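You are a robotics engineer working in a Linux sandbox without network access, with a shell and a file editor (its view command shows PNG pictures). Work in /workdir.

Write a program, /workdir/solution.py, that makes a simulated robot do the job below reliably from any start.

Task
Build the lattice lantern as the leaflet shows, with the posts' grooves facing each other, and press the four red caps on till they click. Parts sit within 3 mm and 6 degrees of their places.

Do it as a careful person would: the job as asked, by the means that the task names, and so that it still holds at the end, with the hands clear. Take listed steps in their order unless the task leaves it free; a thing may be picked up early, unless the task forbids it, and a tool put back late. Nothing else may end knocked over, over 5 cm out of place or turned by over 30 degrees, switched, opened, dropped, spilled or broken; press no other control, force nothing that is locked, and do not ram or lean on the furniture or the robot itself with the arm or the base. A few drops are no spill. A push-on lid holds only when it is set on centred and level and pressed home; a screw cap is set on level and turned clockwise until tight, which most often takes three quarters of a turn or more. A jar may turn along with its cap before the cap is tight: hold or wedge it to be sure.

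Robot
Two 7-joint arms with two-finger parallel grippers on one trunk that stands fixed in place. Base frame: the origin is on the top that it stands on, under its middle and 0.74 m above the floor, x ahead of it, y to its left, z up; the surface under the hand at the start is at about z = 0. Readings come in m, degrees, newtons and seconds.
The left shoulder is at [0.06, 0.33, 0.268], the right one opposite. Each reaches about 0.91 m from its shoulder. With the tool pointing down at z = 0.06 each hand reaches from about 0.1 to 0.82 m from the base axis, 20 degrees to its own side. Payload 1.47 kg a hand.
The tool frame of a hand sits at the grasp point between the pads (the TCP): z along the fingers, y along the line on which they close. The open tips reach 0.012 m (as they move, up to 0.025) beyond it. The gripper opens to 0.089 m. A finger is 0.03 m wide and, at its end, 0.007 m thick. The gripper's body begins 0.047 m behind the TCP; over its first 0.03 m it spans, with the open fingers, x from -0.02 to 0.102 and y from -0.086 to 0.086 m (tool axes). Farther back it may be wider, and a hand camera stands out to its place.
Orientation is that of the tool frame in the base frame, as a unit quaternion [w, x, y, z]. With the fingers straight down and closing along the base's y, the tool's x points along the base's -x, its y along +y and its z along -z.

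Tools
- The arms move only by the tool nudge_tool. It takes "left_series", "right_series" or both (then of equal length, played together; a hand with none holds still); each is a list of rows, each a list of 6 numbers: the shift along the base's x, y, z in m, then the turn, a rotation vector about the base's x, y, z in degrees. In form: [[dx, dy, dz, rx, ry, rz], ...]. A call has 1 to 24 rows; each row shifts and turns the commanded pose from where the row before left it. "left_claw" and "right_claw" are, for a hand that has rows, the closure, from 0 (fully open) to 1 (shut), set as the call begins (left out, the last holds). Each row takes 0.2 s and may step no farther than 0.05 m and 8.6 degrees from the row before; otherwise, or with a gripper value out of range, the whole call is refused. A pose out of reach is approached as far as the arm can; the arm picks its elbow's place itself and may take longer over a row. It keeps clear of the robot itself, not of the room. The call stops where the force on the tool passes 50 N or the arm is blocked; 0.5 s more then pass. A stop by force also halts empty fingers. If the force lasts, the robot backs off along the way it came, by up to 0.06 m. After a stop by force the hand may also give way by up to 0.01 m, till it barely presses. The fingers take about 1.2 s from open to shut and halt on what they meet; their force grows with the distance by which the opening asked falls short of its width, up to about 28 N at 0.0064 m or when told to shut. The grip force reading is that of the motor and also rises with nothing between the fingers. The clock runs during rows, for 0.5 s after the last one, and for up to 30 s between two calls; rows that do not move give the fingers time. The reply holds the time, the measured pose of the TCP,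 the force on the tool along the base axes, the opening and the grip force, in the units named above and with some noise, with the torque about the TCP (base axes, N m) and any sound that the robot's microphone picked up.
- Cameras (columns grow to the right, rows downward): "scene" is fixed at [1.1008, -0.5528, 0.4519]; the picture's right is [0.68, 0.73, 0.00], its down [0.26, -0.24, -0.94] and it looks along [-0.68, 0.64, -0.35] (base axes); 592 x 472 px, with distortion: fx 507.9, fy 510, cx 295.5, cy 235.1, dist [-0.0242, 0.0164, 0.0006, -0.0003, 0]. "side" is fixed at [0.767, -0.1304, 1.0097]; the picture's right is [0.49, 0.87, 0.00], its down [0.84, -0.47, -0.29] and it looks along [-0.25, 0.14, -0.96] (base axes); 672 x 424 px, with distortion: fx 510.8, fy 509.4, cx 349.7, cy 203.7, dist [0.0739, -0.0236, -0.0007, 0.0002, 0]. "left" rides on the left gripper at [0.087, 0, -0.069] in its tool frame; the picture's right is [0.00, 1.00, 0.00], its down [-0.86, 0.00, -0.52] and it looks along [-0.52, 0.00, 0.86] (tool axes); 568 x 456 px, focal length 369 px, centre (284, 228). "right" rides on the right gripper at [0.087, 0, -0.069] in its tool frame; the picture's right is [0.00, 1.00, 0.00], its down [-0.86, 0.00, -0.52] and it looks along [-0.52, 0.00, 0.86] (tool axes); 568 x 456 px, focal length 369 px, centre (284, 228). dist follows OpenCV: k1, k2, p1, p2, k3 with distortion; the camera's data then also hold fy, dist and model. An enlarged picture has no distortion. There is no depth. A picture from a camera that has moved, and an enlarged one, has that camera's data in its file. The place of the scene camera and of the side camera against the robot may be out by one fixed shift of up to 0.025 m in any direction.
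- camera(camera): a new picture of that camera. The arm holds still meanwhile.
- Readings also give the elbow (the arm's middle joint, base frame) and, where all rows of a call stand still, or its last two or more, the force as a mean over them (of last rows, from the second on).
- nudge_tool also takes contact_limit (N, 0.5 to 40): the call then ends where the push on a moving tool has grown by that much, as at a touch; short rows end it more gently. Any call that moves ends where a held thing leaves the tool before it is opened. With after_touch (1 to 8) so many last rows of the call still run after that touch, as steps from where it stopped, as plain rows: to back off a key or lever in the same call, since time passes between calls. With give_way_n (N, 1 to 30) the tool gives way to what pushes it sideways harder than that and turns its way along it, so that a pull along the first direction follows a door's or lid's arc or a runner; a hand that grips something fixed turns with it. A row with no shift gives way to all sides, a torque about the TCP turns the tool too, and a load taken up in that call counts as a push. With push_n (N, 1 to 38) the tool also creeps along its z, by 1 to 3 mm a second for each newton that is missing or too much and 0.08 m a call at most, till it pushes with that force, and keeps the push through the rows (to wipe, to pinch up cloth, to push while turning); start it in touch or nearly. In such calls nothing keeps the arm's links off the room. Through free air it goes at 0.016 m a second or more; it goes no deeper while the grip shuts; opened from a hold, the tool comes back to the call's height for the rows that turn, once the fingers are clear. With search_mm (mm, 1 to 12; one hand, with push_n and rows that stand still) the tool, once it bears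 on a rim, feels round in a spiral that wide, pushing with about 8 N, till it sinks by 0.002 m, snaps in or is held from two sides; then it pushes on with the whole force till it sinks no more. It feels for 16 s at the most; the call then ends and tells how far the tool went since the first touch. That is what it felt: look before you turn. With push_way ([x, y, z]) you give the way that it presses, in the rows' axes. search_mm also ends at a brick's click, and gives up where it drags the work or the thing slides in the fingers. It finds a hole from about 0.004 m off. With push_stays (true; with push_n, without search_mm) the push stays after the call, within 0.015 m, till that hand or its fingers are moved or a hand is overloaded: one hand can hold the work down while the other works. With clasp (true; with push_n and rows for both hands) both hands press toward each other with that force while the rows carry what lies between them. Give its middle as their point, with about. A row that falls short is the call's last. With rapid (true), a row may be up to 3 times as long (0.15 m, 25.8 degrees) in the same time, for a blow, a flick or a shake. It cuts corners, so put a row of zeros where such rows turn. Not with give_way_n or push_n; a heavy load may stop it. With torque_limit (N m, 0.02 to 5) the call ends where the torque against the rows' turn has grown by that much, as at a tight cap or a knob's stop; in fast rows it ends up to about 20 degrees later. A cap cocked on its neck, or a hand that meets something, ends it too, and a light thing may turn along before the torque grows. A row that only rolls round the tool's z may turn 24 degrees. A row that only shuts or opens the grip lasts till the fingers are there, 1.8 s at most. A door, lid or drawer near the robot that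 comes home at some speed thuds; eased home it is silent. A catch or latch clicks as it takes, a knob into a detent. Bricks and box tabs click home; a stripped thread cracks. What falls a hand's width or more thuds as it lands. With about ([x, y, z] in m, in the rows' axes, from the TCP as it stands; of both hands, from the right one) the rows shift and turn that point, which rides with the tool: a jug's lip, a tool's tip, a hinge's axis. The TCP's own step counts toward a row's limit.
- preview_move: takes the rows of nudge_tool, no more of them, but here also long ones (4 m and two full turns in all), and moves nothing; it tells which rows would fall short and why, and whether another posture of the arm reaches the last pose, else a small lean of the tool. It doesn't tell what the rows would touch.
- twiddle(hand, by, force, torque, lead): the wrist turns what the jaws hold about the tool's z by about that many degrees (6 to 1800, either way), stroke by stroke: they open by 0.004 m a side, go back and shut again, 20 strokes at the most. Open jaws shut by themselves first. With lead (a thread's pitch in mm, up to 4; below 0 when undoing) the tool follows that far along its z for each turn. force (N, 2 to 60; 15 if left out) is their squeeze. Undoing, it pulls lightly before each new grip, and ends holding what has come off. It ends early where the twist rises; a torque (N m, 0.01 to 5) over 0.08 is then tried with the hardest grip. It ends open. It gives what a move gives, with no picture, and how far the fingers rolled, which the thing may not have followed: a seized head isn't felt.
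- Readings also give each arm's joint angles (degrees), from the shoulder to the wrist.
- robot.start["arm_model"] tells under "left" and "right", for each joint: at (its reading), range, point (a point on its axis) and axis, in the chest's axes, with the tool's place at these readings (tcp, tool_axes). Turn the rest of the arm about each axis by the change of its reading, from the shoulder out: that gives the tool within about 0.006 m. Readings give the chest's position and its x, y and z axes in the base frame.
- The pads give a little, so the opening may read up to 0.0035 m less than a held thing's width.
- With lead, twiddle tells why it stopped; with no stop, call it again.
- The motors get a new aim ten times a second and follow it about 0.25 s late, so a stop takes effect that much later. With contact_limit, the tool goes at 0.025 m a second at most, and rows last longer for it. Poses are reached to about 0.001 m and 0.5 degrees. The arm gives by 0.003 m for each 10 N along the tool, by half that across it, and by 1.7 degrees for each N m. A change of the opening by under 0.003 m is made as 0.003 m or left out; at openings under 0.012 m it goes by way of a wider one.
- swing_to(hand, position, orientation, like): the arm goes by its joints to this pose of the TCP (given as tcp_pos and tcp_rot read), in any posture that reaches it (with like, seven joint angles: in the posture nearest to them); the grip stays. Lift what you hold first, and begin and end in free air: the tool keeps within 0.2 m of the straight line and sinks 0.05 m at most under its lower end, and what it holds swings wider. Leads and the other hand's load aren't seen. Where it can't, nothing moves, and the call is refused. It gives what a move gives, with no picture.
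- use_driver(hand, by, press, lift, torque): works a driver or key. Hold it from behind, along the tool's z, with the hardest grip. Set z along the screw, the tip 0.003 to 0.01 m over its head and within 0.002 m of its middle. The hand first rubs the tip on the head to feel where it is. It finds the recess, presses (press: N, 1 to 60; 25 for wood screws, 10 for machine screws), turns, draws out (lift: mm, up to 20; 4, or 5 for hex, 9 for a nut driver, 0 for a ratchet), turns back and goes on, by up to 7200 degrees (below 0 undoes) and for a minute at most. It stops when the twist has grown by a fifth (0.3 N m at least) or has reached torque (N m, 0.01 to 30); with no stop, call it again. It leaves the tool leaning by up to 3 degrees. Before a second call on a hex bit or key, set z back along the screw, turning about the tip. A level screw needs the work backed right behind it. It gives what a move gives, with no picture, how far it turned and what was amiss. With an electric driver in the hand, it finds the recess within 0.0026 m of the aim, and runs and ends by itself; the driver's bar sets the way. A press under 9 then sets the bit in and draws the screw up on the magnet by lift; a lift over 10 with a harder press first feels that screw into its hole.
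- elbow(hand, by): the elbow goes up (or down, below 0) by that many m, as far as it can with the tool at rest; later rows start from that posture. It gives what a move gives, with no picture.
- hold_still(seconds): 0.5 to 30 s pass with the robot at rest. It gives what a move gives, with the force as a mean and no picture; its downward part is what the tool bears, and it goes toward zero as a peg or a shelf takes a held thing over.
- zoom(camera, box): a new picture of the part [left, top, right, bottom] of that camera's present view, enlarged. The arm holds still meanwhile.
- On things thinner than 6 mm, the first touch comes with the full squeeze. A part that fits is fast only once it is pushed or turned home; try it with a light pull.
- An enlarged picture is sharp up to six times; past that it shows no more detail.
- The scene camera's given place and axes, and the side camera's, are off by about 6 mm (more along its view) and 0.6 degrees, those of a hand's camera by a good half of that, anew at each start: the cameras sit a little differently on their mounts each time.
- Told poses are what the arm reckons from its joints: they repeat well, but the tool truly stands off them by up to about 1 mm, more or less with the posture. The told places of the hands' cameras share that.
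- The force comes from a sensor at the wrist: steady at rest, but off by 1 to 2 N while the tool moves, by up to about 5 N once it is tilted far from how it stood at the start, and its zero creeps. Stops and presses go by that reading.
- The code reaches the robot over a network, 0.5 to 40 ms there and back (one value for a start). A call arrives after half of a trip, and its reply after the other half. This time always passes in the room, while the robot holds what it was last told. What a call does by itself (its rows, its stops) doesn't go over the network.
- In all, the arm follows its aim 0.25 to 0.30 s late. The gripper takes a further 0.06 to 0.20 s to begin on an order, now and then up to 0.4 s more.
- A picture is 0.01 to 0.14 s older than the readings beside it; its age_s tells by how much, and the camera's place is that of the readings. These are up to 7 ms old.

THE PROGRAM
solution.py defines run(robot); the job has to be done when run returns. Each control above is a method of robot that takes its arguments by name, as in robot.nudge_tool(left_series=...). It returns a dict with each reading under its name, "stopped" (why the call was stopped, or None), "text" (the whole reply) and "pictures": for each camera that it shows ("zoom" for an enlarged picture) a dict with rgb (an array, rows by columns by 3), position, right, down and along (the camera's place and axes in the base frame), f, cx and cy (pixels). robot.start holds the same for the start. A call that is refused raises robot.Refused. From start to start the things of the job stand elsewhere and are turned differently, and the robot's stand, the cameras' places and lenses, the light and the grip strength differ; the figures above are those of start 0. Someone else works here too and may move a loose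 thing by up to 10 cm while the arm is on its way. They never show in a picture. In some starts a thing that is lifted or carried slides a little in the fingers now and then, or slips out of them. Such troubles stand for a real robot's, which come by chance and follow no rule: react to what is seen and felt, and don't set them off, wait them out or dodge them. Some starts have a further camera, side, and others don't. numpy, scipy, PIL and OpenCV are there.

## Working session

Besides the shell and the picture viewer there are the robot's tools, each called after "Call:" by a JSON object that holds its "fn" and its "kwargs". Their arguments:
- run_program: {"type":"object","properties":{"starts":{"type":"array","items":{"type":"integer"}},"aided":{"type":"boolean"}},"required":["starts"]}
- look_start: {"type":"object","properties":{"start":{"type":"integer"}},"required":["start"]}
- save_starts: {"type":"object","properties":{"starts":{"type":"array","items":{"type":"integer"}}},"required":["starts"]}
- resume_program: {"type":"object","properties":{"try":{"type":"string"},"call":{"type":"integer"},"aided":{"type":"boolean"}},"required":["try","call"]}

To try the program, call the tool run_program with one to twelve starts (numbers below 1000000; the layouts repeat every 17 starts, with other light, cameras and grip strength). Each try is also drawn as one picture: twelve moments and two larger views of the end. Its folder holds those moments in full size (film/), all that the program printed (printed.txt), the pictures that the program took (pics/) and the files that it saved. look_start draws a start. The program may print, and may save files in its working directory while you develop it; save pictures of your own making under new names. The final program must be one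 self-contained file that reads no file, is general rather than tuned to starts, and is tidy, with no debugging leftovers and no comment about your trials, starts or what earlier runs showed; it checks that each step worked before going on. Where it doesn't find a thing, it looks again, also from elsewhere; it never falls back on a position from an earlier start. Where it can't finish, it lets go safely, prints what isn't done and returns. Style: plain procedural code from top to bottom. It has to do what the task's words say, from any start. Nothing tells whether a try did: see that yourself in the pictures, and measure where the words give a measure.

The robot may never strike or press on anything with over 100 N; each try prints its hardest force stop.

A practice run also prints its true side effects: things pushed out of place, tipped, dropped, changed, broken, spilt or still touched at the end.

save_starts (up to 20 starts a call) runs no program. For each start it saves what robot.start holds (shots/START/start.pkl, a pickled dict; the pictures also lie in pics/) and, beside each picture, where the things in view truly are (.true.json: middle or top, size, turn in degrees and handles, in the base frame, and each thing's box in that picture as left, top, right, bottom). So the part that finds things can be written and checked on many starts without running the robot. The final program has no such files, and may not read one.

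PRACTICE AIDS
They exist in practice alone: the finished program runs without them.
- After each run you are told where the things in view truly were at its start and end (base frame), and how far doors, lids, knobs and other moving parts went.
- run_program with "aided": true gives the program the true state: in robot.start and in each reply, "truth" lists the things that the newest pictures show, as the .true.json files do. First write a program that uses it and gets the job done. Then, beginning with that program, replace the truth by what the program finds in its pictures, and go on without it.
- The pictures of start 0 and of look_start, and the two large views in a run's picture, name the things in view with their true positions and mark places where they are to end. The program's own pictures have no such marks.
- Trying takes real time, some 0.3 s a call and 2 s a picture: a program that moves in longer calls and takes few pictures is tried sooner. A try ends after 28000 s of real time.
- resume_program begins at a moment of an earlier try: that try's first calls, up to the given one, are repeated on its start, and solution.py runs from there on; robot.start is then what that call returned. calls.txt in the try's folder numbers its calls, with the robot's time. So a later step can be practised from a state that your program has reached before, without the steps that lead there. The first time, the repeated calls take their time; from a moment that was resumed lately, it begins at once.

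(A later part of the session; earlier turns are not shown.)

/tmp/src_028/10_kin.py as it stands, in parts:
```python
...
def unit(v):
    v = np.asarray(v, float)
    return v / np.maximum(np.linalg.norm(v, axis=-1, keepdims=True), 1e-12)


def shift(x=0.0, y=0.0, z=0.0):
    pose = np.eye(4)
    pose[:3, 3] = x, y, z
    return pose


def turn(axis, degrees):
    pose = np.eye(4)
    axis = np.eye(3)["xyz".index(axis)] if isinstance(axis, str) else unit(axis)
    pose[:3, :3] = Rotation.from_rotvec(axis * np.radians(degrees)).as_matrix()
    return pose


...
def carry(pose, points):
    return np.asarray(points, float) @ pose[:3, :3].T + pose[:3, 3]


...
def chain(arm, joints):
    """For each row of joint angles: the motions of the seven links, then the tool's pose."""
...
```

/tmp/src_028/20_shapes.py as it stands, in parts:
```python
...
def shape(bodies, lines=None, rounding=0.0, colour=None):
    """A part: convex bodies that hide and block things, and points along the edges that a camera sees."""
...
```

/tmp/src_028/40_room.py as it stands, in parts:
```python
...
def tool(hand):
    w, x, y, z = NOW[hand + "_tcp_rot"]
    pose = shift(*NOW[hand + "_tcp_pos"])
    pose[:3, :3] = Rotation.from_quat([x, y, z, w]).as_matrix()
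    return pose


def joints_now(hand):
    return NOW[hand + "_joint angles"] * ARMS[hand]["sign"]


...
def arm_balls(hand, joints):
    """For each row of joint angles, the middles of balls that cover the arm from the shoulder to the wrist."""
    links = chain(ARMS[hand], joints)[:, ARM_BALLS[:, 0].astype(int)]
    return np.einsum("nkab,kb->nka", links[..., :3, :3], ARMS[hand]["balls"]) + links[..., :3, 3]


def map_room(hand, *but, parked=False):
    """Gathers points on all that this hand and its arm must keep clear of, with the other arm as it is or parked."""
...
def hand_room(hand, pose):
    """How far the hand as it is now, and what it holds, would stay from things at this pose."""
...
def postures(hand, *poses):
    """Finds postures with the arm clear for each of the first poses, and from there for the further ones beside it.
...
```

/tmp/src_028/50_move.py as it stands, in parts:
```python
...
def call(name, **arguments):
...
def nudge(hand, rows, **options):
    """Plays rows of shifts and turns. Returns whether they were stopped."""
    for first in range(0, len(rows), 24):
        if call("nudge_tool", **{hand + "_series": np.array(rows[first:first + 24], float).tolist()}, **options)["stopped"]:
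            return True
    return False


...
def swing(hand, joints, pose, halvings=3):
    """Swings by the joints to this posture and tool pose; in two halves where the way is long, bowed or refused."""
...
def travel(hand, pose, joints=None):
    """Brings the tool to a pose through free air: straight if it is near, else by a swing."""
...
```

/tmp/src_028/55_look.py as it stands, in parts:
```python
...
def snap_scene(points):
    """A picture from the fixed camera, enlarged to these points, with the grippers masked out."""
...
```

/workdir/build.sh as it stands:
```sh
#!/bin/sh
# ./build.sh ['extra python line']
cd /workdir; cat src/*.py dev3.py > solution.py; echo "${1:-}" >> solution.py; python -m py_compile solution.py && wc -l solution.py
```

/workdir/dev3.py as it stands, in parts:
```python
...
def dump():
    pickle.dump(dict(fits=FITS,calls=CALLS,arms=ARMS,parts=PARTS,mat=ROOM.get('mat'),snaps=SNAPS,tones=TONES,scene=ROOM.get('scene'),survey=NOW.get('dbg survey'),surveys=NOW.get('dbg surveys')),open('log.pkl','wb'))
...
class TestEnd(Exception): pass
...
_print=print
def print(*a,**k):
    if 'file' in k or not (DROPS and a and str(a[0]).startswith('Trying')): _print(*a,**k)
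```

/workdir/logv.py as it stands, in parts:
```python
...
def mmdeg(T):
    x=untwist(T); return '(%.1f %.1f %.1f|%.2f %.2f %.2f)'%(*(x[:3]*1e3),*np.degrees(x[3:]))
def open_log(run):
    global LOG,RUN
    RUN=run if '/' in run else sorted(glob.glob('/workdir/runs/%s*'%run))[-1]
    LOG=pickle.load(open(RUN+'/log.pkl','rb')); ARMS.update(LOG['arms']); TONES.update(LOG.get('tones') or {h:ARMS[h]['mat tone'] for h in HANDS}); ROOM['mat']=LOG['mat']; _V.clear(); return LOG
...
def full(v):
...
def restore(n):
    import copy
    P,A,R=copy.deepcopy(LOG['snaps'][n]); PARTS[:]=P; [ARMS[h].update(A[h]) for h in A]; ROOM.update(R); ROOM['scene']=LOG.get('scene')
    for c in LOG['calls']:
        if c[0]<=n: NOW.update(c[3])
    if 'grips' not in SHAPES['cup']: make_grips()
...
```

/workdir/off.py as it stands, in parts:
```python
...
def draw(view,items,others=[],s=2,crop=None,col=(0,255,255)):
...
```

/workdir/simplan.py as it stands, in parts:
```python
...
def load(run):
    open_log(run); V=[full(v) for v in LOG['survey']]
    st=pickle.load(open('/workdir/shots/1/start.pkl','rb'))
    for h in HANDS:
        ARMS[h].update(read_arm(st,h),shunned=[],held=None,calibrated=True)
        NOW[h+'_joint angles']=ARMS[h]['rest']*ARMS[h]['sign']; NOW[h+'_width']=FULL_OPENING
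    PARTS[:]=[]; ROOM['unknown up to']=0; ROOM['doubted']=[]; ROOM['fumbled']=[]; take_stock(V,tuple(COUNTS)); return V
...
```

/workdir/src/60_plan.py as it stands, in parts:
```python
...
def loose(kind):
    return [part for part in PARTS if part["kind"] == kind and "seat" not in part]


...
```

View /workdir/v/a.png

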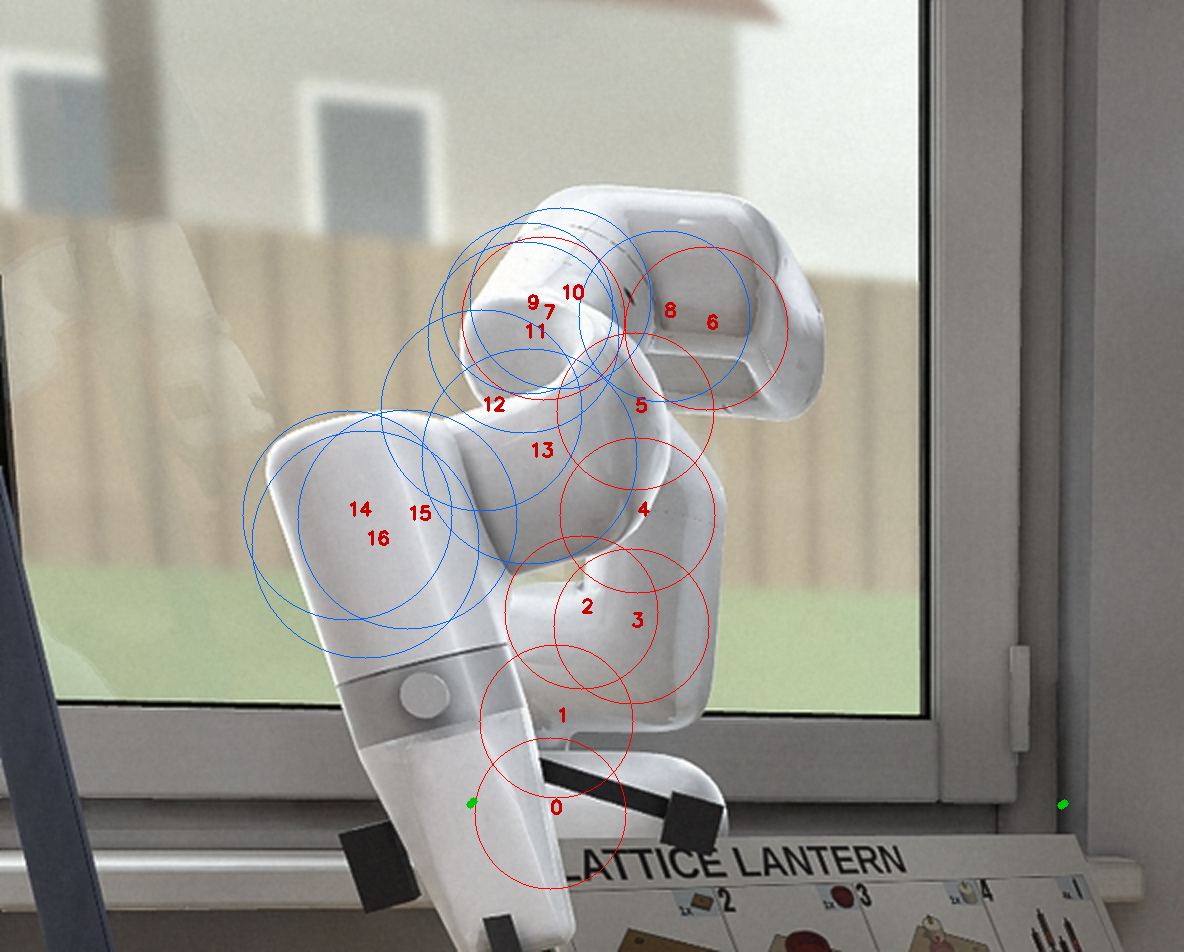

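```bash
cd /workdir && cat > /tmp/t22.py <<'E'
exec(open('/workdir/logv.py').read())
rows=[]
for r in sorted(glob.glob('/workdir/runs/02[0-9]*/log.pkl')):
    L=pickle.load(open(r,'rb')); s=int(r[:-8].split('start')[1]); lf=[p for p in L['parts'] if p['kind']=='leaflet']
    b=[p for p in L['parts'] if p['kind']=='base']
    rows.append((s%17,r[14:-8],mmdeg(lf[0]['pose']) if lf else None, mmdeg(inv(L['mat'])@lf[0]['pose']) if lf else None,mmdeg(L['mat'])))
for r in sorted(rows): print(*r[:4])
E
python /tmp/t22.py; grep -n -i 'leaflet' src/3*.py src/55*.py; sed -n '150,228p' src/55_look.py
```

```text
0 020_start34 (275.2 -9.5 2.1|-0.23 -0.13 -0.84) (-190.4 -29.3 2.1|-0.23 -0.13 -0.84)
0 022_start51 (274.7 -9.6 1.0|-0.32 0.46 -1.09) (-190.3 -30.9 1.0|-0.32 0.46 -1.09)
0 023_start51 (275.5 -9.6 2.1|-0.27 -0.11 -1.14) (-189.1 -31.6 2.1|-0.27 -0.11 -0.89)
0 024_start68 (275.8 -8.5 3.1|0.03 -0.80 -0.99) (-189.4 -28.7 3.1|0.03 -0.80 -0.99)
0 026_start68 (275.7 -8.6 2.8|-0.04 -0.67 -0.92) (-189.8 -28.6 2.8|-0.04 -0.67 -0.92)
0 028_start102 (276.8 -8.4 2.8|-0.03 -0.81 -1.11) (-189.8 -29.2 2.8|-0.03 -0.81 -1.11)
1 020_start35 (261.1 33.7 3.6|0.04 -1.17 0.64) (-205.2 13.5 3.6|0.04 -1.17 0.64)
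1 027_start86 (259.9 33.9 2.7|-0.14 -0.99 0.36) (-205.1 11.7 2.7|-0.13 -0.99 0.61)
2 021_start36 (263.8 34.7 -0.2|0.12 0.63 0.66) (-201.9 14.6 -0.2|0.12 0.63 0.66)
2 022_start53 (266.5 33.9 4.2|0.07 -1.25 0.54) (-199.2 13.2 4.2|0.07 -1.25 0.54)
2 024_start70 (267.3 33.4 5.0|0.06 -1.63 0.61) (-199.0 13.0 5.0|0.06 -1.63 0.61)
2 026_start70 (266.7 33.6 4.9|0.08 -1.43 0.62) (-199.4 12.9 4.9|0.08 -1.43 0.62)
2 028_start104 (266.7 34.9 4.3|-0.03 -1.52 0.52) (-199.5 13.9 4.3|-0.03 -1.52 0.52)
3 021_start37 (261.6 22.7 4.0|0.06 -1.12 -1.48) (-203.6 1.8 4.0|0.06 -1.12 -1.48)
3 027_start88 (260.9 22.8 4.0|0.08 -0.86 -1.50) (-203.7 2.3 4.0|0.08 -0.86 -1.50)
3 028_start105 (260.3 23.1 1.6|0.12 0.14 -1.47) (-204.8 2.5 1.6|0.12 0.14 -1.47)
4 021_start38 (267.3 32.4 3.2|0.18 -1.25 -0.12) (-196.6 16.3 3.2|0.19 -1.25 0.13)
4 024_start72 (266.3 32.2 4.1|0.04 -1.23 0.01) (-196.5 15.7 4.1|0.04 -1.23 0.26)
4 026_start72 (265.9 32.0 3.3|-0.01 -1.05 -0.01) (-197.7 16.3 3.3|-0.01 -1.05 -0.01)
4 028_start106 (266.2 32.1 2.8|0.04 -1.01 -0.01) (-197.2 16.0 2.8|0.04 -1.01 0.24)
5 020_start39 (255.4 12.0 3.5|-0.09 -0.86 -0.38) (-210.1 -9.6 3.5|-0.09 -0.86 -0.13)
5 022_start56 (256.1 12.1 4.3|0.16 -1.14 -0.44) (-209.9 -8.4 4.3|0.16 -1.14 -0.44)
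5 028_start107 (253.4 14.1 -0.3|-0.24 1.30 -0.08) (-211.6 -7.2 -0.3|-0.24 1.30 -0.08)
6 020_start40 (273.6 28.9 3.6|0.07 -1.21 -2.45) (-192.0 8.2 3.6|0.07 -1.21 -2.45)
6 021_start57 (273.0 29.4 3.1|0.10 -1.15 -2.55) (-192.7 8.7 3.1|0.10 -1.15 -2.55)
7 021_start41 (256.9 -31.9 2.5|-0.03 -0.81 0.44) (-208.5 47.6 2.5|-0.03 -0.81 0.44)
7 023_start58 (257.2 -31.8 2.6|0.20 -1.10 0.31) (-209.0 46.7 2.6|0.20 -1.10 0.56)
7 028_start109 (257.7 -31.9 3.5|0.08 -1.24 0.45) (-209.2 47.3 3.5|0.08 -1.24 0.70)
7 029_start109 (257.7 -31.9 3.5|0.08 -1.24 0.45) (-209.2 47.3 3.5|0.08 -1.24 0.70)
8 020_start42 (262.9 20.1 4.0|0.06 -1.10 -0.06) (-202.3 -0.5 4.0|0.06 -1.10 -0.06)
8 021_start59 (261.7 20.2 1.9|-0.09 0.13 0.06) (-203.9 -0.3 1.9|-0.09 0.13 0.06)
8 028_start110 (262.6 20.0 3.5|-0.05 -0.86 0.01) (-203.4 -1.2 3.5|-0.05 -0.86 0.01)
9 021_start43 (258.1 -15.8 2.2|-0.20 -0.48 1.19) (-208.1 -36.5 2.2|-0.20 -0.48 1.44)
9 027_start94 (257.4 -15.1 3.1|-0.04 -0.41 1.12) (-208.2 -36.7 3.1|-0.04 -0.41 1.37)
10 020_start44 (260.2 11.9 3.9|0.07 -1.25 -2.07) (-206.2 -9.4 3.9|0.07 -1.25 -2.07)
10 028_start112 (260.1 11.7 3.0|-0.04 -0.93 -1.89) (-205.7 -8.4 3.0|-0.04 -0.93 -1.89)
11 021_start45 (258.2 -0.9 2.6|-0.00 -0.71 -0.79) (-207.5 -21.6 2.6|-0.00 -0.71 -0.79)
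11 022_start62 (258.9 -1.2 3.2|0.02 -1.01 -0.68) (-206.4 -21.9 3.2|0.02 -1.01 -0.68)
11 023_start62 (258.3 -1.3 2.5|-0.09 -0.71 -0.55) (-207.5 -21.7 2.5|-0.09 -0.71 -0.80)
12 021_start46 (311.3 76.2 3.3|-0.01 -1.25 -1.41) (-204.0 -93.2 3.3|-0.01 -1.25 -1.41)
12 028_start114 (310.8 77.4 1.9|0.04 -0.25 -1.43) (-204.6 -92.7 1.9|0.04 -0.25 -1.43)
13 020_start47 (370.6 244.9 -1.9|-1.69 0.33 -16.15) (-228.5 59.7 -1.9|-1.70 -0.35 29.10)
13 021_start64 (375.8 239.0 10.0|-2.50 0.33 -15.67) (-218.7 63.9 10.0|-2.45 -0.66 29.57)
13 024_start81 (373.2 242.7 3.3|-1.79 0.37 -15.88) (-223.7 64.1 3.3|-1.81 -0.34 29.11)
13 026_start81 (373.9 242.5 4.1|-1.91 0.14 -15.81) (-223.0 64.4 4.1|-1.84 -0.60 29.19)
13 028_start115 (373.6 242.6 0.4|-1.25 1.44 -16.03) (-224.3 63.9 0.4|-1.73 0.85 29.22)
14 021_start48 (265.7 -10.0 3.3|-0.05 -0.98 0.94) (-199.9 -30.3 3.3|-0.05 -0.98 0.94)
15 020_start49 (304.8 59.9 1.1|0.07 -0.07 3.83) (-211.1 -110.6 1.1|0.07 -0.07 3.83)
15 023_start66 (304.2 59.7 0.7|0.15 -0.09 3.90) (-212.3 -109.7 0.7|0.15 -0.09 3.65)
15 027_start83 (304.9 59.9 3.3|0.11 -1.06 3.86) (-210.1 -110.6 3.3|0.11 -1.06 3.86)
15 028_start117 (305.3 60.4 2.2|0.01 -0.79 3.95) (-210.4 -109.0 2.2|0.01 -0.79 3.70)
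16 021_start50 (325.3 122.4 4.0|-0.02 -1.22 -0.88) (-187.4 -41.5 4.0|-0.03 -1.22 -1.13)
16 028_start118 (326.2 122.9 3.3|-0.22 -1.01 -0.84) (-187.5 -41.9 3.3|-0.22 -1.01 -0.84)
src/35_detect.py:111:              or (k != "leaflet" and carry(pose, SHAPES[k]["middle"])[2] > max(0.055, height + 0.02))]
src/55_look.py:163:        area = (ROOM["mat"] @ shift(-0.25), (0.1, 0.15)) if kind == "leaflet" else (ROOM["mat"], MAT_HALF + 0.12)
src/55_look.py:193:            take_stock(views, ("base", "frame", "post", "panel", "leaflet"))
src/55_look.py:194:            if loose("base") and (loose("leaflet") or variant == 2):
def take_stock(views, kinds, wanted=None):
    """Replaces what is known of the loose parts of these kinds by what the views show.

    Parts of the wanted kind may lie anyhow. Others that they may hide are still kept clear of where they were.
    """
    kept = [part for part in PARTS if part["kind"] not in kinds or "seat" in part
            or any(part is arm["held"] for arm in ARMS.values())]
    before = standing(*kept)
    PARTS[:] = kept
    for kind in kinds:
        missing = COUNTS[kind] - sum(part["kind"] == kind for part in PARTS)
        if not missing:
            continue
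        area = (ROOM["mat"] @ shift(-0.25), (0.1, 0.15)) if kind == "leaflet" else (ROOM["mat"], MAT_HALF + 0.12)
        doubted = [pose for name, pose in ROOM["doubted"] if name == kind]
        guesses, boxes = [(pose, 0) for name, pose in before if name == kind], []
        if kind == wanted:
            guesses += [(goals[0], 0) for goals in free_seats(kind).values()]
            boxes = [(ROOM["mat"] @ shift(z=0.05), (*area[1], 0.05)), (loose("base")[0]["pose"] @ shift(z=0.14), (0.1, 0.1, 0.06))]
        poses = find(views, kind, missing + len(doubted), standing(), *area, guesses, boxes)
        poses = ([pose for pose in poses if all(apart(kind, pose, p)[0] > 0.012 for p in doubted)] or poses)[:missing]
        if wanted not in (None, kind):
            unseen = [old for old, _ in guesses if all(apart(kind, old, pose)[0] > 0.02 for pose in poses)]
            poses = (poses + unseen)[:missing]
        PARTS.extend(dict(kind=kind, pose=pose) for pose in poses)
        for pose in poses if kind + " rack" in SHAPES and ARMS["left"]["calibrated"] and len(built()) < 2 else []:
            rack = shift(*pose[:2, 3], MAT_TOP) @ turn("z", heading(ROOM["mat"]))
            if pose[2, 2] > 0.9 and all(gap(rack, known["pose"])[0] > 0.01 for known in loose(kind + " rack")):
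                PARTS.append(dict(kind=kind + " rack", pose=rack))
        dbg("stock", kind, len(poses), "of", missing, *[mmdeg(p) for p in poses])  #DBG


def first_survey():
    """Finds the mat and the large things on it, looking again from elsewhere if need be. Returns the views."""
    views = []
    for variant in range(3):
        views += survey(variant)
        mat = find_mat(views, ROOM["mat"], 0.3, np.arange(-90, 90, 3)) if variant else ROOM["mat"]
        mat = None if mat is None else find_mat(views, mat, 0.06, np.arange(-5, 5.1, 0.5))
        if mat is not None:
            ROOM["mat"] = mat
            for camera, lens in (("scene", ROOM["scene"]), *((hand, ARMS[hand]["lens"]) for hand in HANDS)):
                TONES[camera] = mat_tone([view["image"] for view in views if view["camera"] == camera] + [lens["image"]])
            take_stock(views, ("base", "frame", "post", "panel", "leaflet"))
            if loose("base") and (loose("leaflet") or variant == 2):
                return views
    raise Lost("the lantern's base is not seen")


def get_ready(robot):
    """Lifts the hands, calibrates their cameras and finds the parts."""
    NOW.update(robot.start, robot=robot, clicks=0)
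    make_shapes()
    make_grips()
    for hand in HANDS:
        ARMS[hand] = dict(read_arm(robot.start, hand), lens=to_view(robot.start["pictures"][hand]), mount=TOLD_MOUNT,
                          calibrated=False, held=None, shunned=[])
    ahead = shift(0.45)
    mat = find_mat([to_view(picture) for picture in robot.start["pictures"].values()], ahead, 0.4, np.arange(-90, 90, 3))
    ROOM.update({"mat": ahead if mat is None else mat, "unknown up to": 0.27, "doubted": [], "fumbled": [],
                 "scene": dict(to_view(robot.start["pictures"]["scene"]), error=np.eye(4), placed=False)})
    for hand in HANDS:
        slide(hand, shift(z=max(0.38 - tool(hand)[2, 3], 0)) @ tool(hand))
    for hand in HANDS:
        park(hand)
    views = first_survey()
    ROOM["unknown up to"] = 0.07
    for hand in HANDS[::-1]:
        for board in sorted(loose("base") + loose("frame"), key=lambda part: norm(part["pose"][:3, 3] - ARMS[hand]["point"][0])):
            if not ARMS[hand]["calibrated"]:
                calibrate(hand, board)
    views = [mount_view(view) for view in views]
    NOW["dbg survey"] = [_slim(v) for v in views]  #DBG
    ROOM["mat"] = find_mat(views, ROOM["mat"], 0.03, np.arange(-1, 1.1, 0.25))
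    take_stock(views, tuple(COUNTS))
    ROOM["unknown up to"] = 0
    place_scene_camera()
```

```bash
cd /workdir && grep -n '"error"' src/*.py; cat > /tmp/t23.py <<'E'
exec(open('/workdir/logv.py').read())
L=open_log('028_start115'); restore(min(L['snaps']))
lf=loose('leaflet')[0]; print(mmdeg(L['scene']['error']))
ims=[]
for v in L['survey']:
    V=full(v); c=carry(inv(v['pose']),carry(lf['pose'],SHAPES['leaflet']['middle'])); u=v['centre']+v['f']*c[:2]/c[2]
    print(v['camera'],v['call'],u.round())
    if c[2]>0 and -60<u[0]<630 and -60<u[1]<500: ims.append(cv2.resize(draw(V,[('leaflet',lf['pose'])],[],s=1),(568,456)))
ims=ims[:6]; ims+=[0*ims[0]]*(-len(ims)%3)
cv2.imwrite('/workdir/v/a.png',np.vstack([np.hstack(ims[i:i+3]) for i in range(0,len(ims),3)]))
E
python /tmp/t23.py
```

```text
src/55_look.py:55:    view = to_view(zoom("scene", dict(lens, pose=lens["error"] @ lens["pose"]), points))
src/55_look.py:56:    view.update(camera="scene", pose=lens["error"] @ view["pose"])
src/55_look.py:71:        view["pose"], ROOM["scene"]["error"] = inv(motion) @ view["pose"], inv(motion) @ ROOM["scene"]["error"]
src/55_look.py:73:    dbg("scene camera", mmdeg(ROOM["scene"]["error"]), support)  #DBG
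(-2.1 -4.5 2.5|0.03 -1.03 0.24)
left 9 [366. 324.]
left 12 [407. 644.]
left 15 [684. 635.]
left 18 [581. 491.]
right 22 [189. 319.]
right 25 [142. 627.]
right 28 [-140.  621.]
right 31 [-38. 477.]
```

View /workdir/v/a.png

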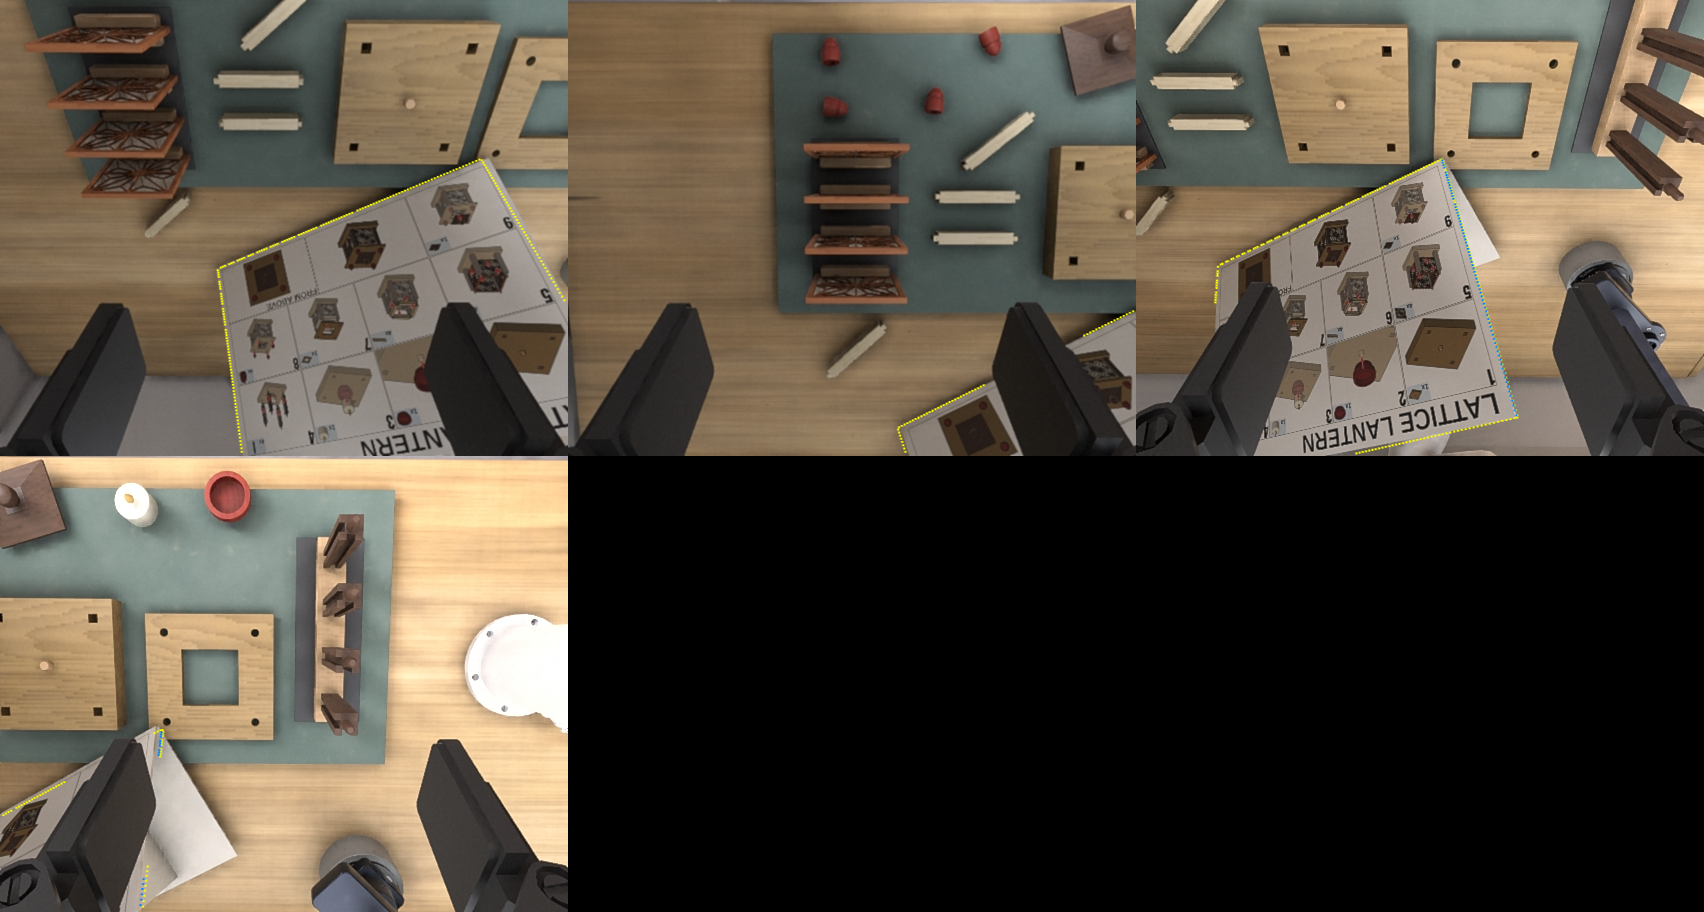

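```bash
cd /workdir && grep -n -A12 'def aimed' src/*.py; grep -n -A16 'def go_to' src/*.py; grep -n -A14 'def snap(' src/*.py; cat > /tmp/hook.txt <<'E'
RESUME=[("028_start115",1210)]
def HOOK():
    map_room("right"); n=0
    for target,dist,pitch,yaws in (((0.02,0.36,0.3),0.55,55,range(0,360,15)),((0.02,0.36,0.3),0.42,35,range(0,360,15)),((0.02,0.36,0.3),0.6,70,range(0,360,15))):
        ch=[]
        for yaw in range(-120,-10,10):
          for el in (pitch-35,pitch-20):
            d=np.array([np.cos(np.radians(yaw))*np.cos(np.radians(el)),np.sin(np.radians(yaw))*np.cos(np.radians(el)),np.sin(np.radians(el))])
            for roll in (0,90,180,270):
                z=-d; x=unit(np.cross(z,[0,0,1])); C=shift(*(np.array(target)+dist*d)); C[:3,:3]=np.c_[x,np.cross(z,x),z]
                ch.append((yaw,C@turn("z",roll)@inv(ARMS["right"]["mount"])))
        cost,(J,)=postures("right",np.array([c[1] for c in ch])); cost=cost+np.array([(c[0]+120)/40 for c in ch])*(1 if n!=1 else 0)
        for i in np.argsort(cost)[:6]:
            if cost[i]<np.inf and hand_room("right",ch[i][1])>0.02:
                try: travel("right",ch[i][1],J[i])
                except Setback as e: _print(e); continue
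                nudge("right",[[0]*6]); r=call("camera",camera="right"); cv2.imwrite("r%d.png"%n,r["pictures"]["right"]["rgb"][...,::-1]); pickle.dump(tool("right")@ARMS["right"]["mount"],open("r%d.pkl"%n,"wb")); _print(n,ch[i][0],mmdeg(ch[i][1])); break
        n+=1
    raise TestEnd()
E
./build.sh "$(cat /tmp/hook.txt)"
```

```text
src/55_look.py:76:def aimed(hand, point, distance, yaw, pitch):
src/55_look.py-77-    """The tool pose from which the camera looks at a point from this distance."""
src/55_look.py-78-    pose = pointing(yaw, pitch)
src/55_look.py-79-    return shift(*(point - carry(pose @ ARMS[hand]["mount"], [0, 0, distance]))) @ pose
src/55_look.py-80-
src/55_look.py-81-
src/55_look.py-82-def go_to(choices, drawbacks):
src/55_look.py-83-    """Takes an open hand to the best of these (hand, pose) that can be reached. Returns that hand, or None."""
src/55_look.py-84-    costs = np.array(drawbacks, float)
src/55_look.py-85-    for number, (hand, pose) in enumerate(choices):
src/55_look.py-86-        map_room(hand, parked=True)
src/55_look.py-87-        costs[number] += 3 * bool(ARMS[hand]["held"])
src/55_look.py-88-        costs[number] += (postures(hand, pose)[0][0] + 2 * norm(pose[:2, 3] - ARMS[hand]["point"][0, :2])
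src/55_look.py:82:def go_to(choices, drawbacks):
src/55_look.py-83-    """Takes an open hand to the best of these (hand, pose) that can be reached. Returns that hand, or None."""
src/55_look.py-84-    costs = np.array(drawbacks, float)
src/55_look.py-85-    for number, (hand, pose) in enumerate(choices):
src/55_look.py-86-        map_room(hand, parked=True)
src/55_look.py-87-        costs[number] += 3 * bool(ARMS[hand]["held"])
src/55_look.py-88-        costs[number] += (postures(hand, pose)[0][0] + 2 * norm(pose[:2, 3] - ARMS[hand]["point"][0, :2])
src/55_look.py-89-                          if hand_room(hand, pose) > 0.015 else np.inf)
src/55_look.py-90-    for number in np.argsort(costs)[:np.isfinite(costs).sum()]:
src/55_look.py-91-        hand, pose = choices[number]
src/55_look.py-92-        with suppress(Setback):
src/55_look.py-93-            take_turn(hand)
src/55_look.py-94-            if not ARMS[hand]["held"]:
src/55_look.py-95-                open_to(hand, FULL_OPENING)
src/55_look.py-96-            travel(hand, pose)
src/55_look.py-97-            return hand
src/55_look.py-98-    return None
src/55_look.py:34:def snap(hand, points=None):
src/55_look.py-35-    """A picture from a hand's camera, enlarged to these points if any are given."""
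src/55_look.py-36-    nudge(hand, [[0] * 6])
src/55_look.py-37-    arm = ARMS[hand]
src/55_look.py-38-    if points is None:
src/55_look.py-39-        picture = call("camera", camera=hand)["pictures"][hand]
src/55_look.py-40-    else:
src/55_look.py-41-        picture = zoom(hand, dict(arm["lens"], pose=tool(hand) @ arm["mount"]), points)
src/55_look.py-42-    view = to_view(picture)
src/55_look.py-43-    pose = view["pose"] @ inv(TOLD_MOUNT)
src/55_look.py-44-    pose[:3, 3] = tool(hand)[:3, 3]
src/55_look.py-45-    view.update(camera=hand, tool=pose, width=NOW[hand + "_width"])
src/55_look.py-46-    if arm["held"]:
src/55_look.py-47-        view["held"] = [(arm["held"]["kind"], pose @ arm["hold"])]
src/55_look.py-48-    view["call"] = NOW["calls"]  #DBG
2374 solution.py
```

Call:
{"fn": "resume_program", "kwargs": {"try": "028_start115", "call": 1210}}

```text
start 115: the program ran to its end; ended at 1700 s after 37 calls; force stops 0; side effects: lantern cap4 is still touched; picture: runs/031_start115/film.png
truly, at the start (base frame, m): oak lantern base middle [0.456, 0.067, 0.029], turned 45.0 degrees; red candle cup middle [0.443, -0.214, 0.024], turned 142.0 degrees; battery candle middle [0.509, -0.134, 0.037], turned -78.0 degrees; grooved walnut post middle [0.312, -0.248, 0.096], turned 45.0 degrees; lattice panel middle [0.719, 0.235, 0.064], turned 45.0 degrees; maple rail middle [0.549, 0.404, 0.01], turned 88.0 degrees; grooved walnut post middle [0.274, -0.21, 0.096], turned 45.0 degrees; lattice panel middle [0.685, 0.269, 0.064], turned 45.0 degrees; maple rail middle [0.552, 0.204, 0.022], turned 45.0 degrees; grooved walnut post middle [0.235, -0.172, 0.096], turned 45.0 degrees; lattice panel middle [0.651, 0.303, 0.064], turned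 45.0 degrees; maple rail middle [0.586, 0.17, 0.022], turned 45.0 degrees; grooved walnut post middle [0.197, -0.134, 0.096], turned 45.0 degrees; lattice panel middle [0.617, 0.337, 0.064], turned 45.0 degrees; maple rail middle [0.615, 0.11, 0.022], turned 84.0 degrees; oak top frame middle [0.316, -0.052, 0.017], turned 45.0 degrees
truly, at the end (base frame, m): oak lantern base middle [0.457, 0.067, 0.029], turned 45.0 degrees; red candle cup middle [0.458, 0.067, 0.05], turned 141.0 degrees; battery candle middle [0.458, 0.067, 0.076], turned -137.0 degrees; grooved walnut post middle [0.458, -0.01, 0.098], turned 45.0 degrees; lattice panel middle [0.42, 0.028, 0.086], turned 135.0 degrees; maple rail middle [0.496, 0.105, 0.145], turned -45.0 degrees; grooved walnut post middle [0.381, 0.067, 0.098], turned -45.0 degrees; lattice panel middle [0.496, 0.029, 0.086], turned -135.0 degrees; maple rail middle [0.419, 0.105, 0.145], turned 45.0 degrees; grooved walnut post middle [0.534, 0.067, 0.098], turned 135.0 degrees; lattice panel middle [0.419, 0.105, 0.086], turned 45.0 degrees; maple rail middle [0.496, 0.029, 0.145], turned -135.0 degrees; grooved walnut post middle [0.457, 0.143, 0.098], turned -135.0 degrees; lattice panel middle [0.496, 0.105, 0.086], turned 135.0 degrees; oak top frame middle [0.458, 0.067, 0.161], turned -45.0 degrees; walnut lantern roof middle [0.605, -0.042, 0.035], turned -119.0 degrees
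no clear way was found
a move was refused: it found no way there; nothing moved
a move was refused: it found no way there; nothing moved
a move was refused: it found no way there; nothing moved
0 -110 (-117.9 -16.4 482.7|-83.22 119.33 29.75)
a move was refused: it found no way there; nothing moved
a move was refused: it found no way there; nothing moved
a move was refused: it found no way there; nothing moved
a move was refused: it found no way there; nothing moved
test ends
real 47 cpu 15 calls 1222 sim 1699.9
```

View /workdir/runs/031_start115/r0.png

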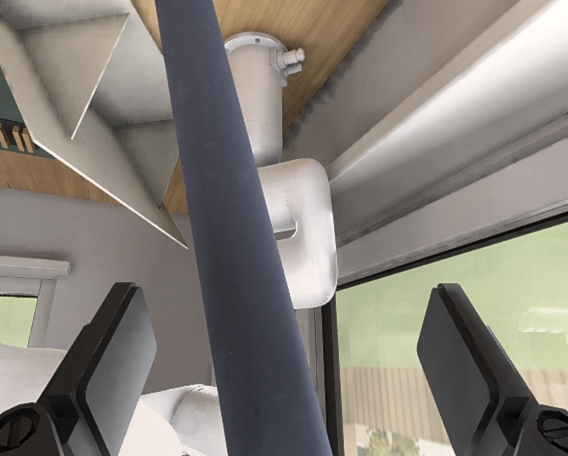

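```bash
cd /workdir && cat > /tmp/t24.py <<'E'
exec(open('/workdir/logv.py').read())
L=open_log('028_start115'); n=1210
restore(max(s for s in L['snaps'] if s<=n))
for c in L['calls']:
    if c[0]<=n: NOW.update(c[3])
P=pickle.load(open('runs/031_start115/r0.pkl','rb')); im=cv2.imread('runs/031_start115/r0.png'); s=2; im=cv2.resize(im,None,fx=s,fy=s,interpolation=cv2.INTER_CUBIC)
f=ARMS['right']['lens']['f']; cx,cy=ARMS['right']['lens']['centre']; print(f,cx,cy)
def pr(X):
    c=carry(inv(P),X); return (np.c_[cx+f*c[:,0]/c[:,2],cy+f*c[:,1]/c[:,2]]*s).astype(int),c[:,2]
B=arm_balls('left',joints_now('left'))[0]; uv,z=pr(B)
for i,(p,d) in list(enumerate(zip(uv,z)))[:8]:
    cv2.circle(im,tuple(map(int,p)),int(f*BALL/d*s),(0,0,255),1); cv2.putText(im,str(i),tuple(map(int,p)),0,.6,(0,0,200),2)
for p in pr(np.array([[.06,.33,z] for z in np.arange(0,.3,.03)]+[ARMS['left']['point'][0]]))[0]: cv2.circle(im,tuple(map(int,p)),3,(0,200,0),-1)
for p in pr(carry(loose('leaflet')[0]['pose'],SHAPES['leaflet']['corners']))[0]: cv2.circle(im,tuple(map(int,p)),4,(0,200,200),-1)
cv2.imwrite('/workdir/v/a.png',im)
M=inv(ROOM['mat'])
def ray(P,f,cx,cy,u,v,z):
    d=P[:3,:3]@[(u-cx)/f,(v-cy)/f,1]; return carry(M,P[:3,3]+d*(z-P[2,3])/d[2])
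print('table edge',ray(P,f,cx,cy,283,130,0),ray(P,f,cx,cy,388,0,0))
S=L['scene']['error']@L['scene']['pose']
for z in (.16,.18,.2,.22,.24,.26): print(z,'hand',ray(P,f,cx,cy,330,180,z),ray(P,f,cx,cy,545,0,z),'scene',ray(S,1033.3,557.6,556.7,20,431,z),ray(S,1033.3,557.6,556.7,560,434,z))
print('shoulder',carry(M,ARMS['left']['point'][0]),carry(M,ARMS['right']['point'][0]))
E
python /tmp/t24.py
```

```text
369.1 283.5 227.5
table edge [-0.64  0.07  0.  ] [-0.64 -0.29  0.  ]
0.16 hand [-0.69 -0.03  0.16] [-0.68 -0.44  0.16] scene [-1.7  -0.68  0.16] [-1.53  0.53  0.16]
0.18 hand [-0.67 -0.07  0.18] [-0.66 -0.45  0.18] scene [-1.41 -0.62  0.18] [-1.27  0.45  0.18]
0.2 hand [-0.65 -0.1   0.2 ] [-0.64 -0.46  0.2 ] scene [-1.13 -0.57  0.2 ] [-1.    0.37  0.2 ]
0.22 hand [-0.63 -0.13  0.22] [-0.62 -0.47  0.22] scene [-0.84 -0.51  0.22] [-0.73  0.29  0.22]
0.24 hand [-0.61 -0.16  0.24] [-0.6  -0.48  0.24] scene [-0.56 -0.45  0.24] [-0.47  0.21  0.24]
0.26 hand [-0.58 -0.2   0.26] [-0.57 -0.48  0.26] scene [-0.27 -0.4   0.26] [-0.2   0.14  0.26]
shoulder [-0.51 -0.1   0.27] [-0.04 -0.56  0.27]
```

View /workdir/v/a.png

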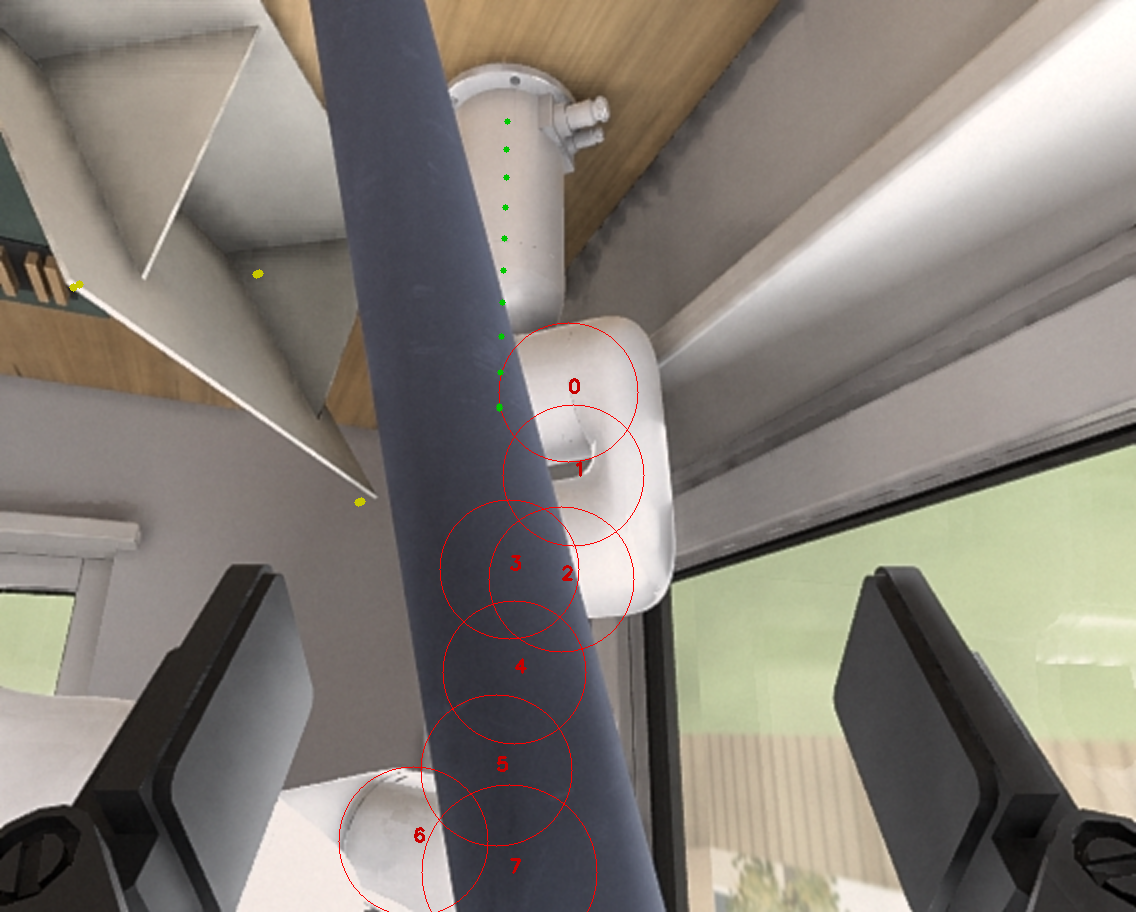

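```bash
cd /workdir && cat > /tmp/hook.txt <<'E'
RESUME=[("028_start115",1210)]
def HOOK():
    map_room("left"); out=[]
    for n,q in enumerate([(-48,-5,0,110,0,70,0),(-48,0,0,100,0,80,90),(42,0,0,100,0,80,0),(-3,0,0,100,0,80,0),(42,0,0,100,90,80,0),(-48,20,0,50,0,90,0),(-48,20,0,50,90,90,0)]):
        q=np.array(q,float)
        try: swing("left",q,chain(ARMS["left"],q)[0,7])
        except Setback as e: _print(n,e); continue
        nudge("left",[[0]*6]); B=arm_balls("left",joints_now("left"))[0]
        v=snap_scene(np.concatenate([B+0.07*s for s in STAR])); out.append((joints_now("left"),v["pose"],v["f"],v["centre"],np.uint8(v["image"])))
        _print(n,joints_now("left").round())
    pickle.dump(out,open("arm.pkl","wb"))
    raise TestEnd()
E
./build.sh "$(cat /tmp/hook.txt)"
```

```text
2367 solution.py
```

Call:
{"fn": "resume_program", "kwargs": {"try": "028_start115", "call": 1210}}

```text
start 115: the program ran to its end; ended at 1697 s after 21 calls; force stops 1, the hardest at 60 N; side effects: lantern cap4 is still touched; picture: runs/032_start115/film.png
truly, at the start (base frame, m): oak lantern base middle [0.456, 0.067, 0.029], turned 45.0 degrees; red candle cup middle [0.443, -0.214, 0.024], turned 142.0 degrees; battery candle middle [0.509, -0.134, 0.037], turned -78.0 degrees; grooved walnut post middle [0.312, -0.248, 0.096], turned 45.0 degrees; lattice panel middle [0.719, 0.235, 0.064], turned 45.0 degrees; maple rail middle [0.549, 0.404, 0.01], turned 88.0 degrees; grooved walnut post middle [0.274, -0.21, 0.096], turned 45.0 degrees; lattice panel middle [0.685, 0.269, 0.064], turned 45.0 degrees; maple rail middle [0.552, 0.204, 0.022], turned 45.0 degrees; grooved walnut post middle [0.235, -0.172, 0.096], turned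 45.0 degrees; lattice panel middle [0.651, 0.303, 0.064], turned 45.0 degrees; maple rail middle [0.586, 0.17, 0.022], turned 45.0 degrees; grooved walnut post middle [0.197, -0.134, 0.096], turned 45.0 degrees; lattice panel middle [0.617, 0.337, 0.064], turned 45.0 degrees; maple rail middle [0.615, 0.11, 0.022], turned 84.0 degrees; oak top frame middle [0.316, -0.052, 0.017], turned 45.0 degrees
truly, at the end (base frame, m): oak lantern base middle [0.457, 0.067, 0.029], turned 45.0 degrees; red candle cup middle [0.458, 0.067, 0.05], turned 141.0 degrees; battery candle middle [0.458, 0.067, 0.076], turned -137.0 degrees; grooved walnut post middle [0.458, -0.01, 0.098], turned 45.0 degrees; lattice panel middle [0.42, 0.028, 0.086], turned 135.0 degrees; maple rail middle [0.496, 0.105, 0.145], turned -45.0 degrees; grooved walnut post middle [0.381, 0.067, 0.098], turned -45.0 degrees; lattice panel middle [0.496, 0.029, 0.086], turned -135.0 degrees; maple rail middle [0.419, 0.105, 0.145], turned 45.0 degrees; grooved walnut post middle [0.534, 0.067, 0.098], turned 135.0 degrees; lattice panel middle [0.419, 0.105, 0.086], turned 45.0 degrees; maple rail middle [0.496, 0.029, 0.145], turned -135.0 degrees; grooved walnut post middle [0.457, 0.143, 0.098], turned -135.0 degrees; lattice panel middle [0.496, 0.105, 0.086], turned 135.0 degrees; oak top frame middle [0.458, 0.067, 0.161], turned -45.0 degrees; walnut lantern roof middle [0.605, -0.042, 0.035], turned -119.0 degrees
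0 [-52.  -5.   4. 110.   0.  70.  -0.]
1 [-52.  -0.   4. 100.  -0.  80.  90.]
2 [ -2.   0.  44. 100.  -0.  80.   0.]
3 [-22.  -0.  19. 100.  -0.  80.   0.]
4 the arm was stopped on its way
5 [-47.  20.  -2.  50.   1.  90.  -0.]
6 [-50.  20.   3.  50.  88.  89.   0.]
test ends
real 36 cpu 2 calls 1231 sim 1697.4
```

```bash
cd /workdir && cat > /tmp/t25.py <<'E'
exec(open('/workdir/logv.py').read())
import sys
L=open_log('028_start115'); restore(min(L['snaps']))
ARMS['left']['balls']=ARM_BALLS[:,1:4]+ARMS['left']['point'][0]
ims=[]
for q,P,f,c,im in pickle.load(open('runs/032_start115/arm.pkl','rb')):
    s=760/im.shape[1]; im=cv2.resize(np.ascontiguousarray(im[...,::-1]),None,fx=s,fy=s,interpolation=cv2.INTER_CUBIC)
    B=carry(inv(P),arm_balls('left',q)[0]); uv=(c+f*B[:,:2]/B[:,2:])*s
    for i,(p,d) in enumerate(zip(uv,B[:,2])):
        p=tuple(map(int,p)); col=[(0,0,255),(0,140,255),(0,160,0),(255,0,0),(200,0,200),(0,0,0)][int(ARM_BALLS[i,0])]; cv2.circle(im,p,int(f*BALL/d*s),col,1); cv2.putText(im,str(i),p,0,.45,col,1)
    cv2.putText(im,str(q.round()),(5,20),0,.6,(0,0,0),2); ims.append(cv2.copyMakeBorder(im,0,max(0,610-im.shape[0]),0,0,0)[:610,:760])
ims=[ims[int(i)] for i in sys.argv[1:]]
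cv2.imwrite('/workdir/v/a.png',np.vstack([np.hstack(ims[i:i+2]) for i in range(0,len(ims),2)]))
E
python /tmp/t25.py 0 2 4 5
```

```text
(no output)
```

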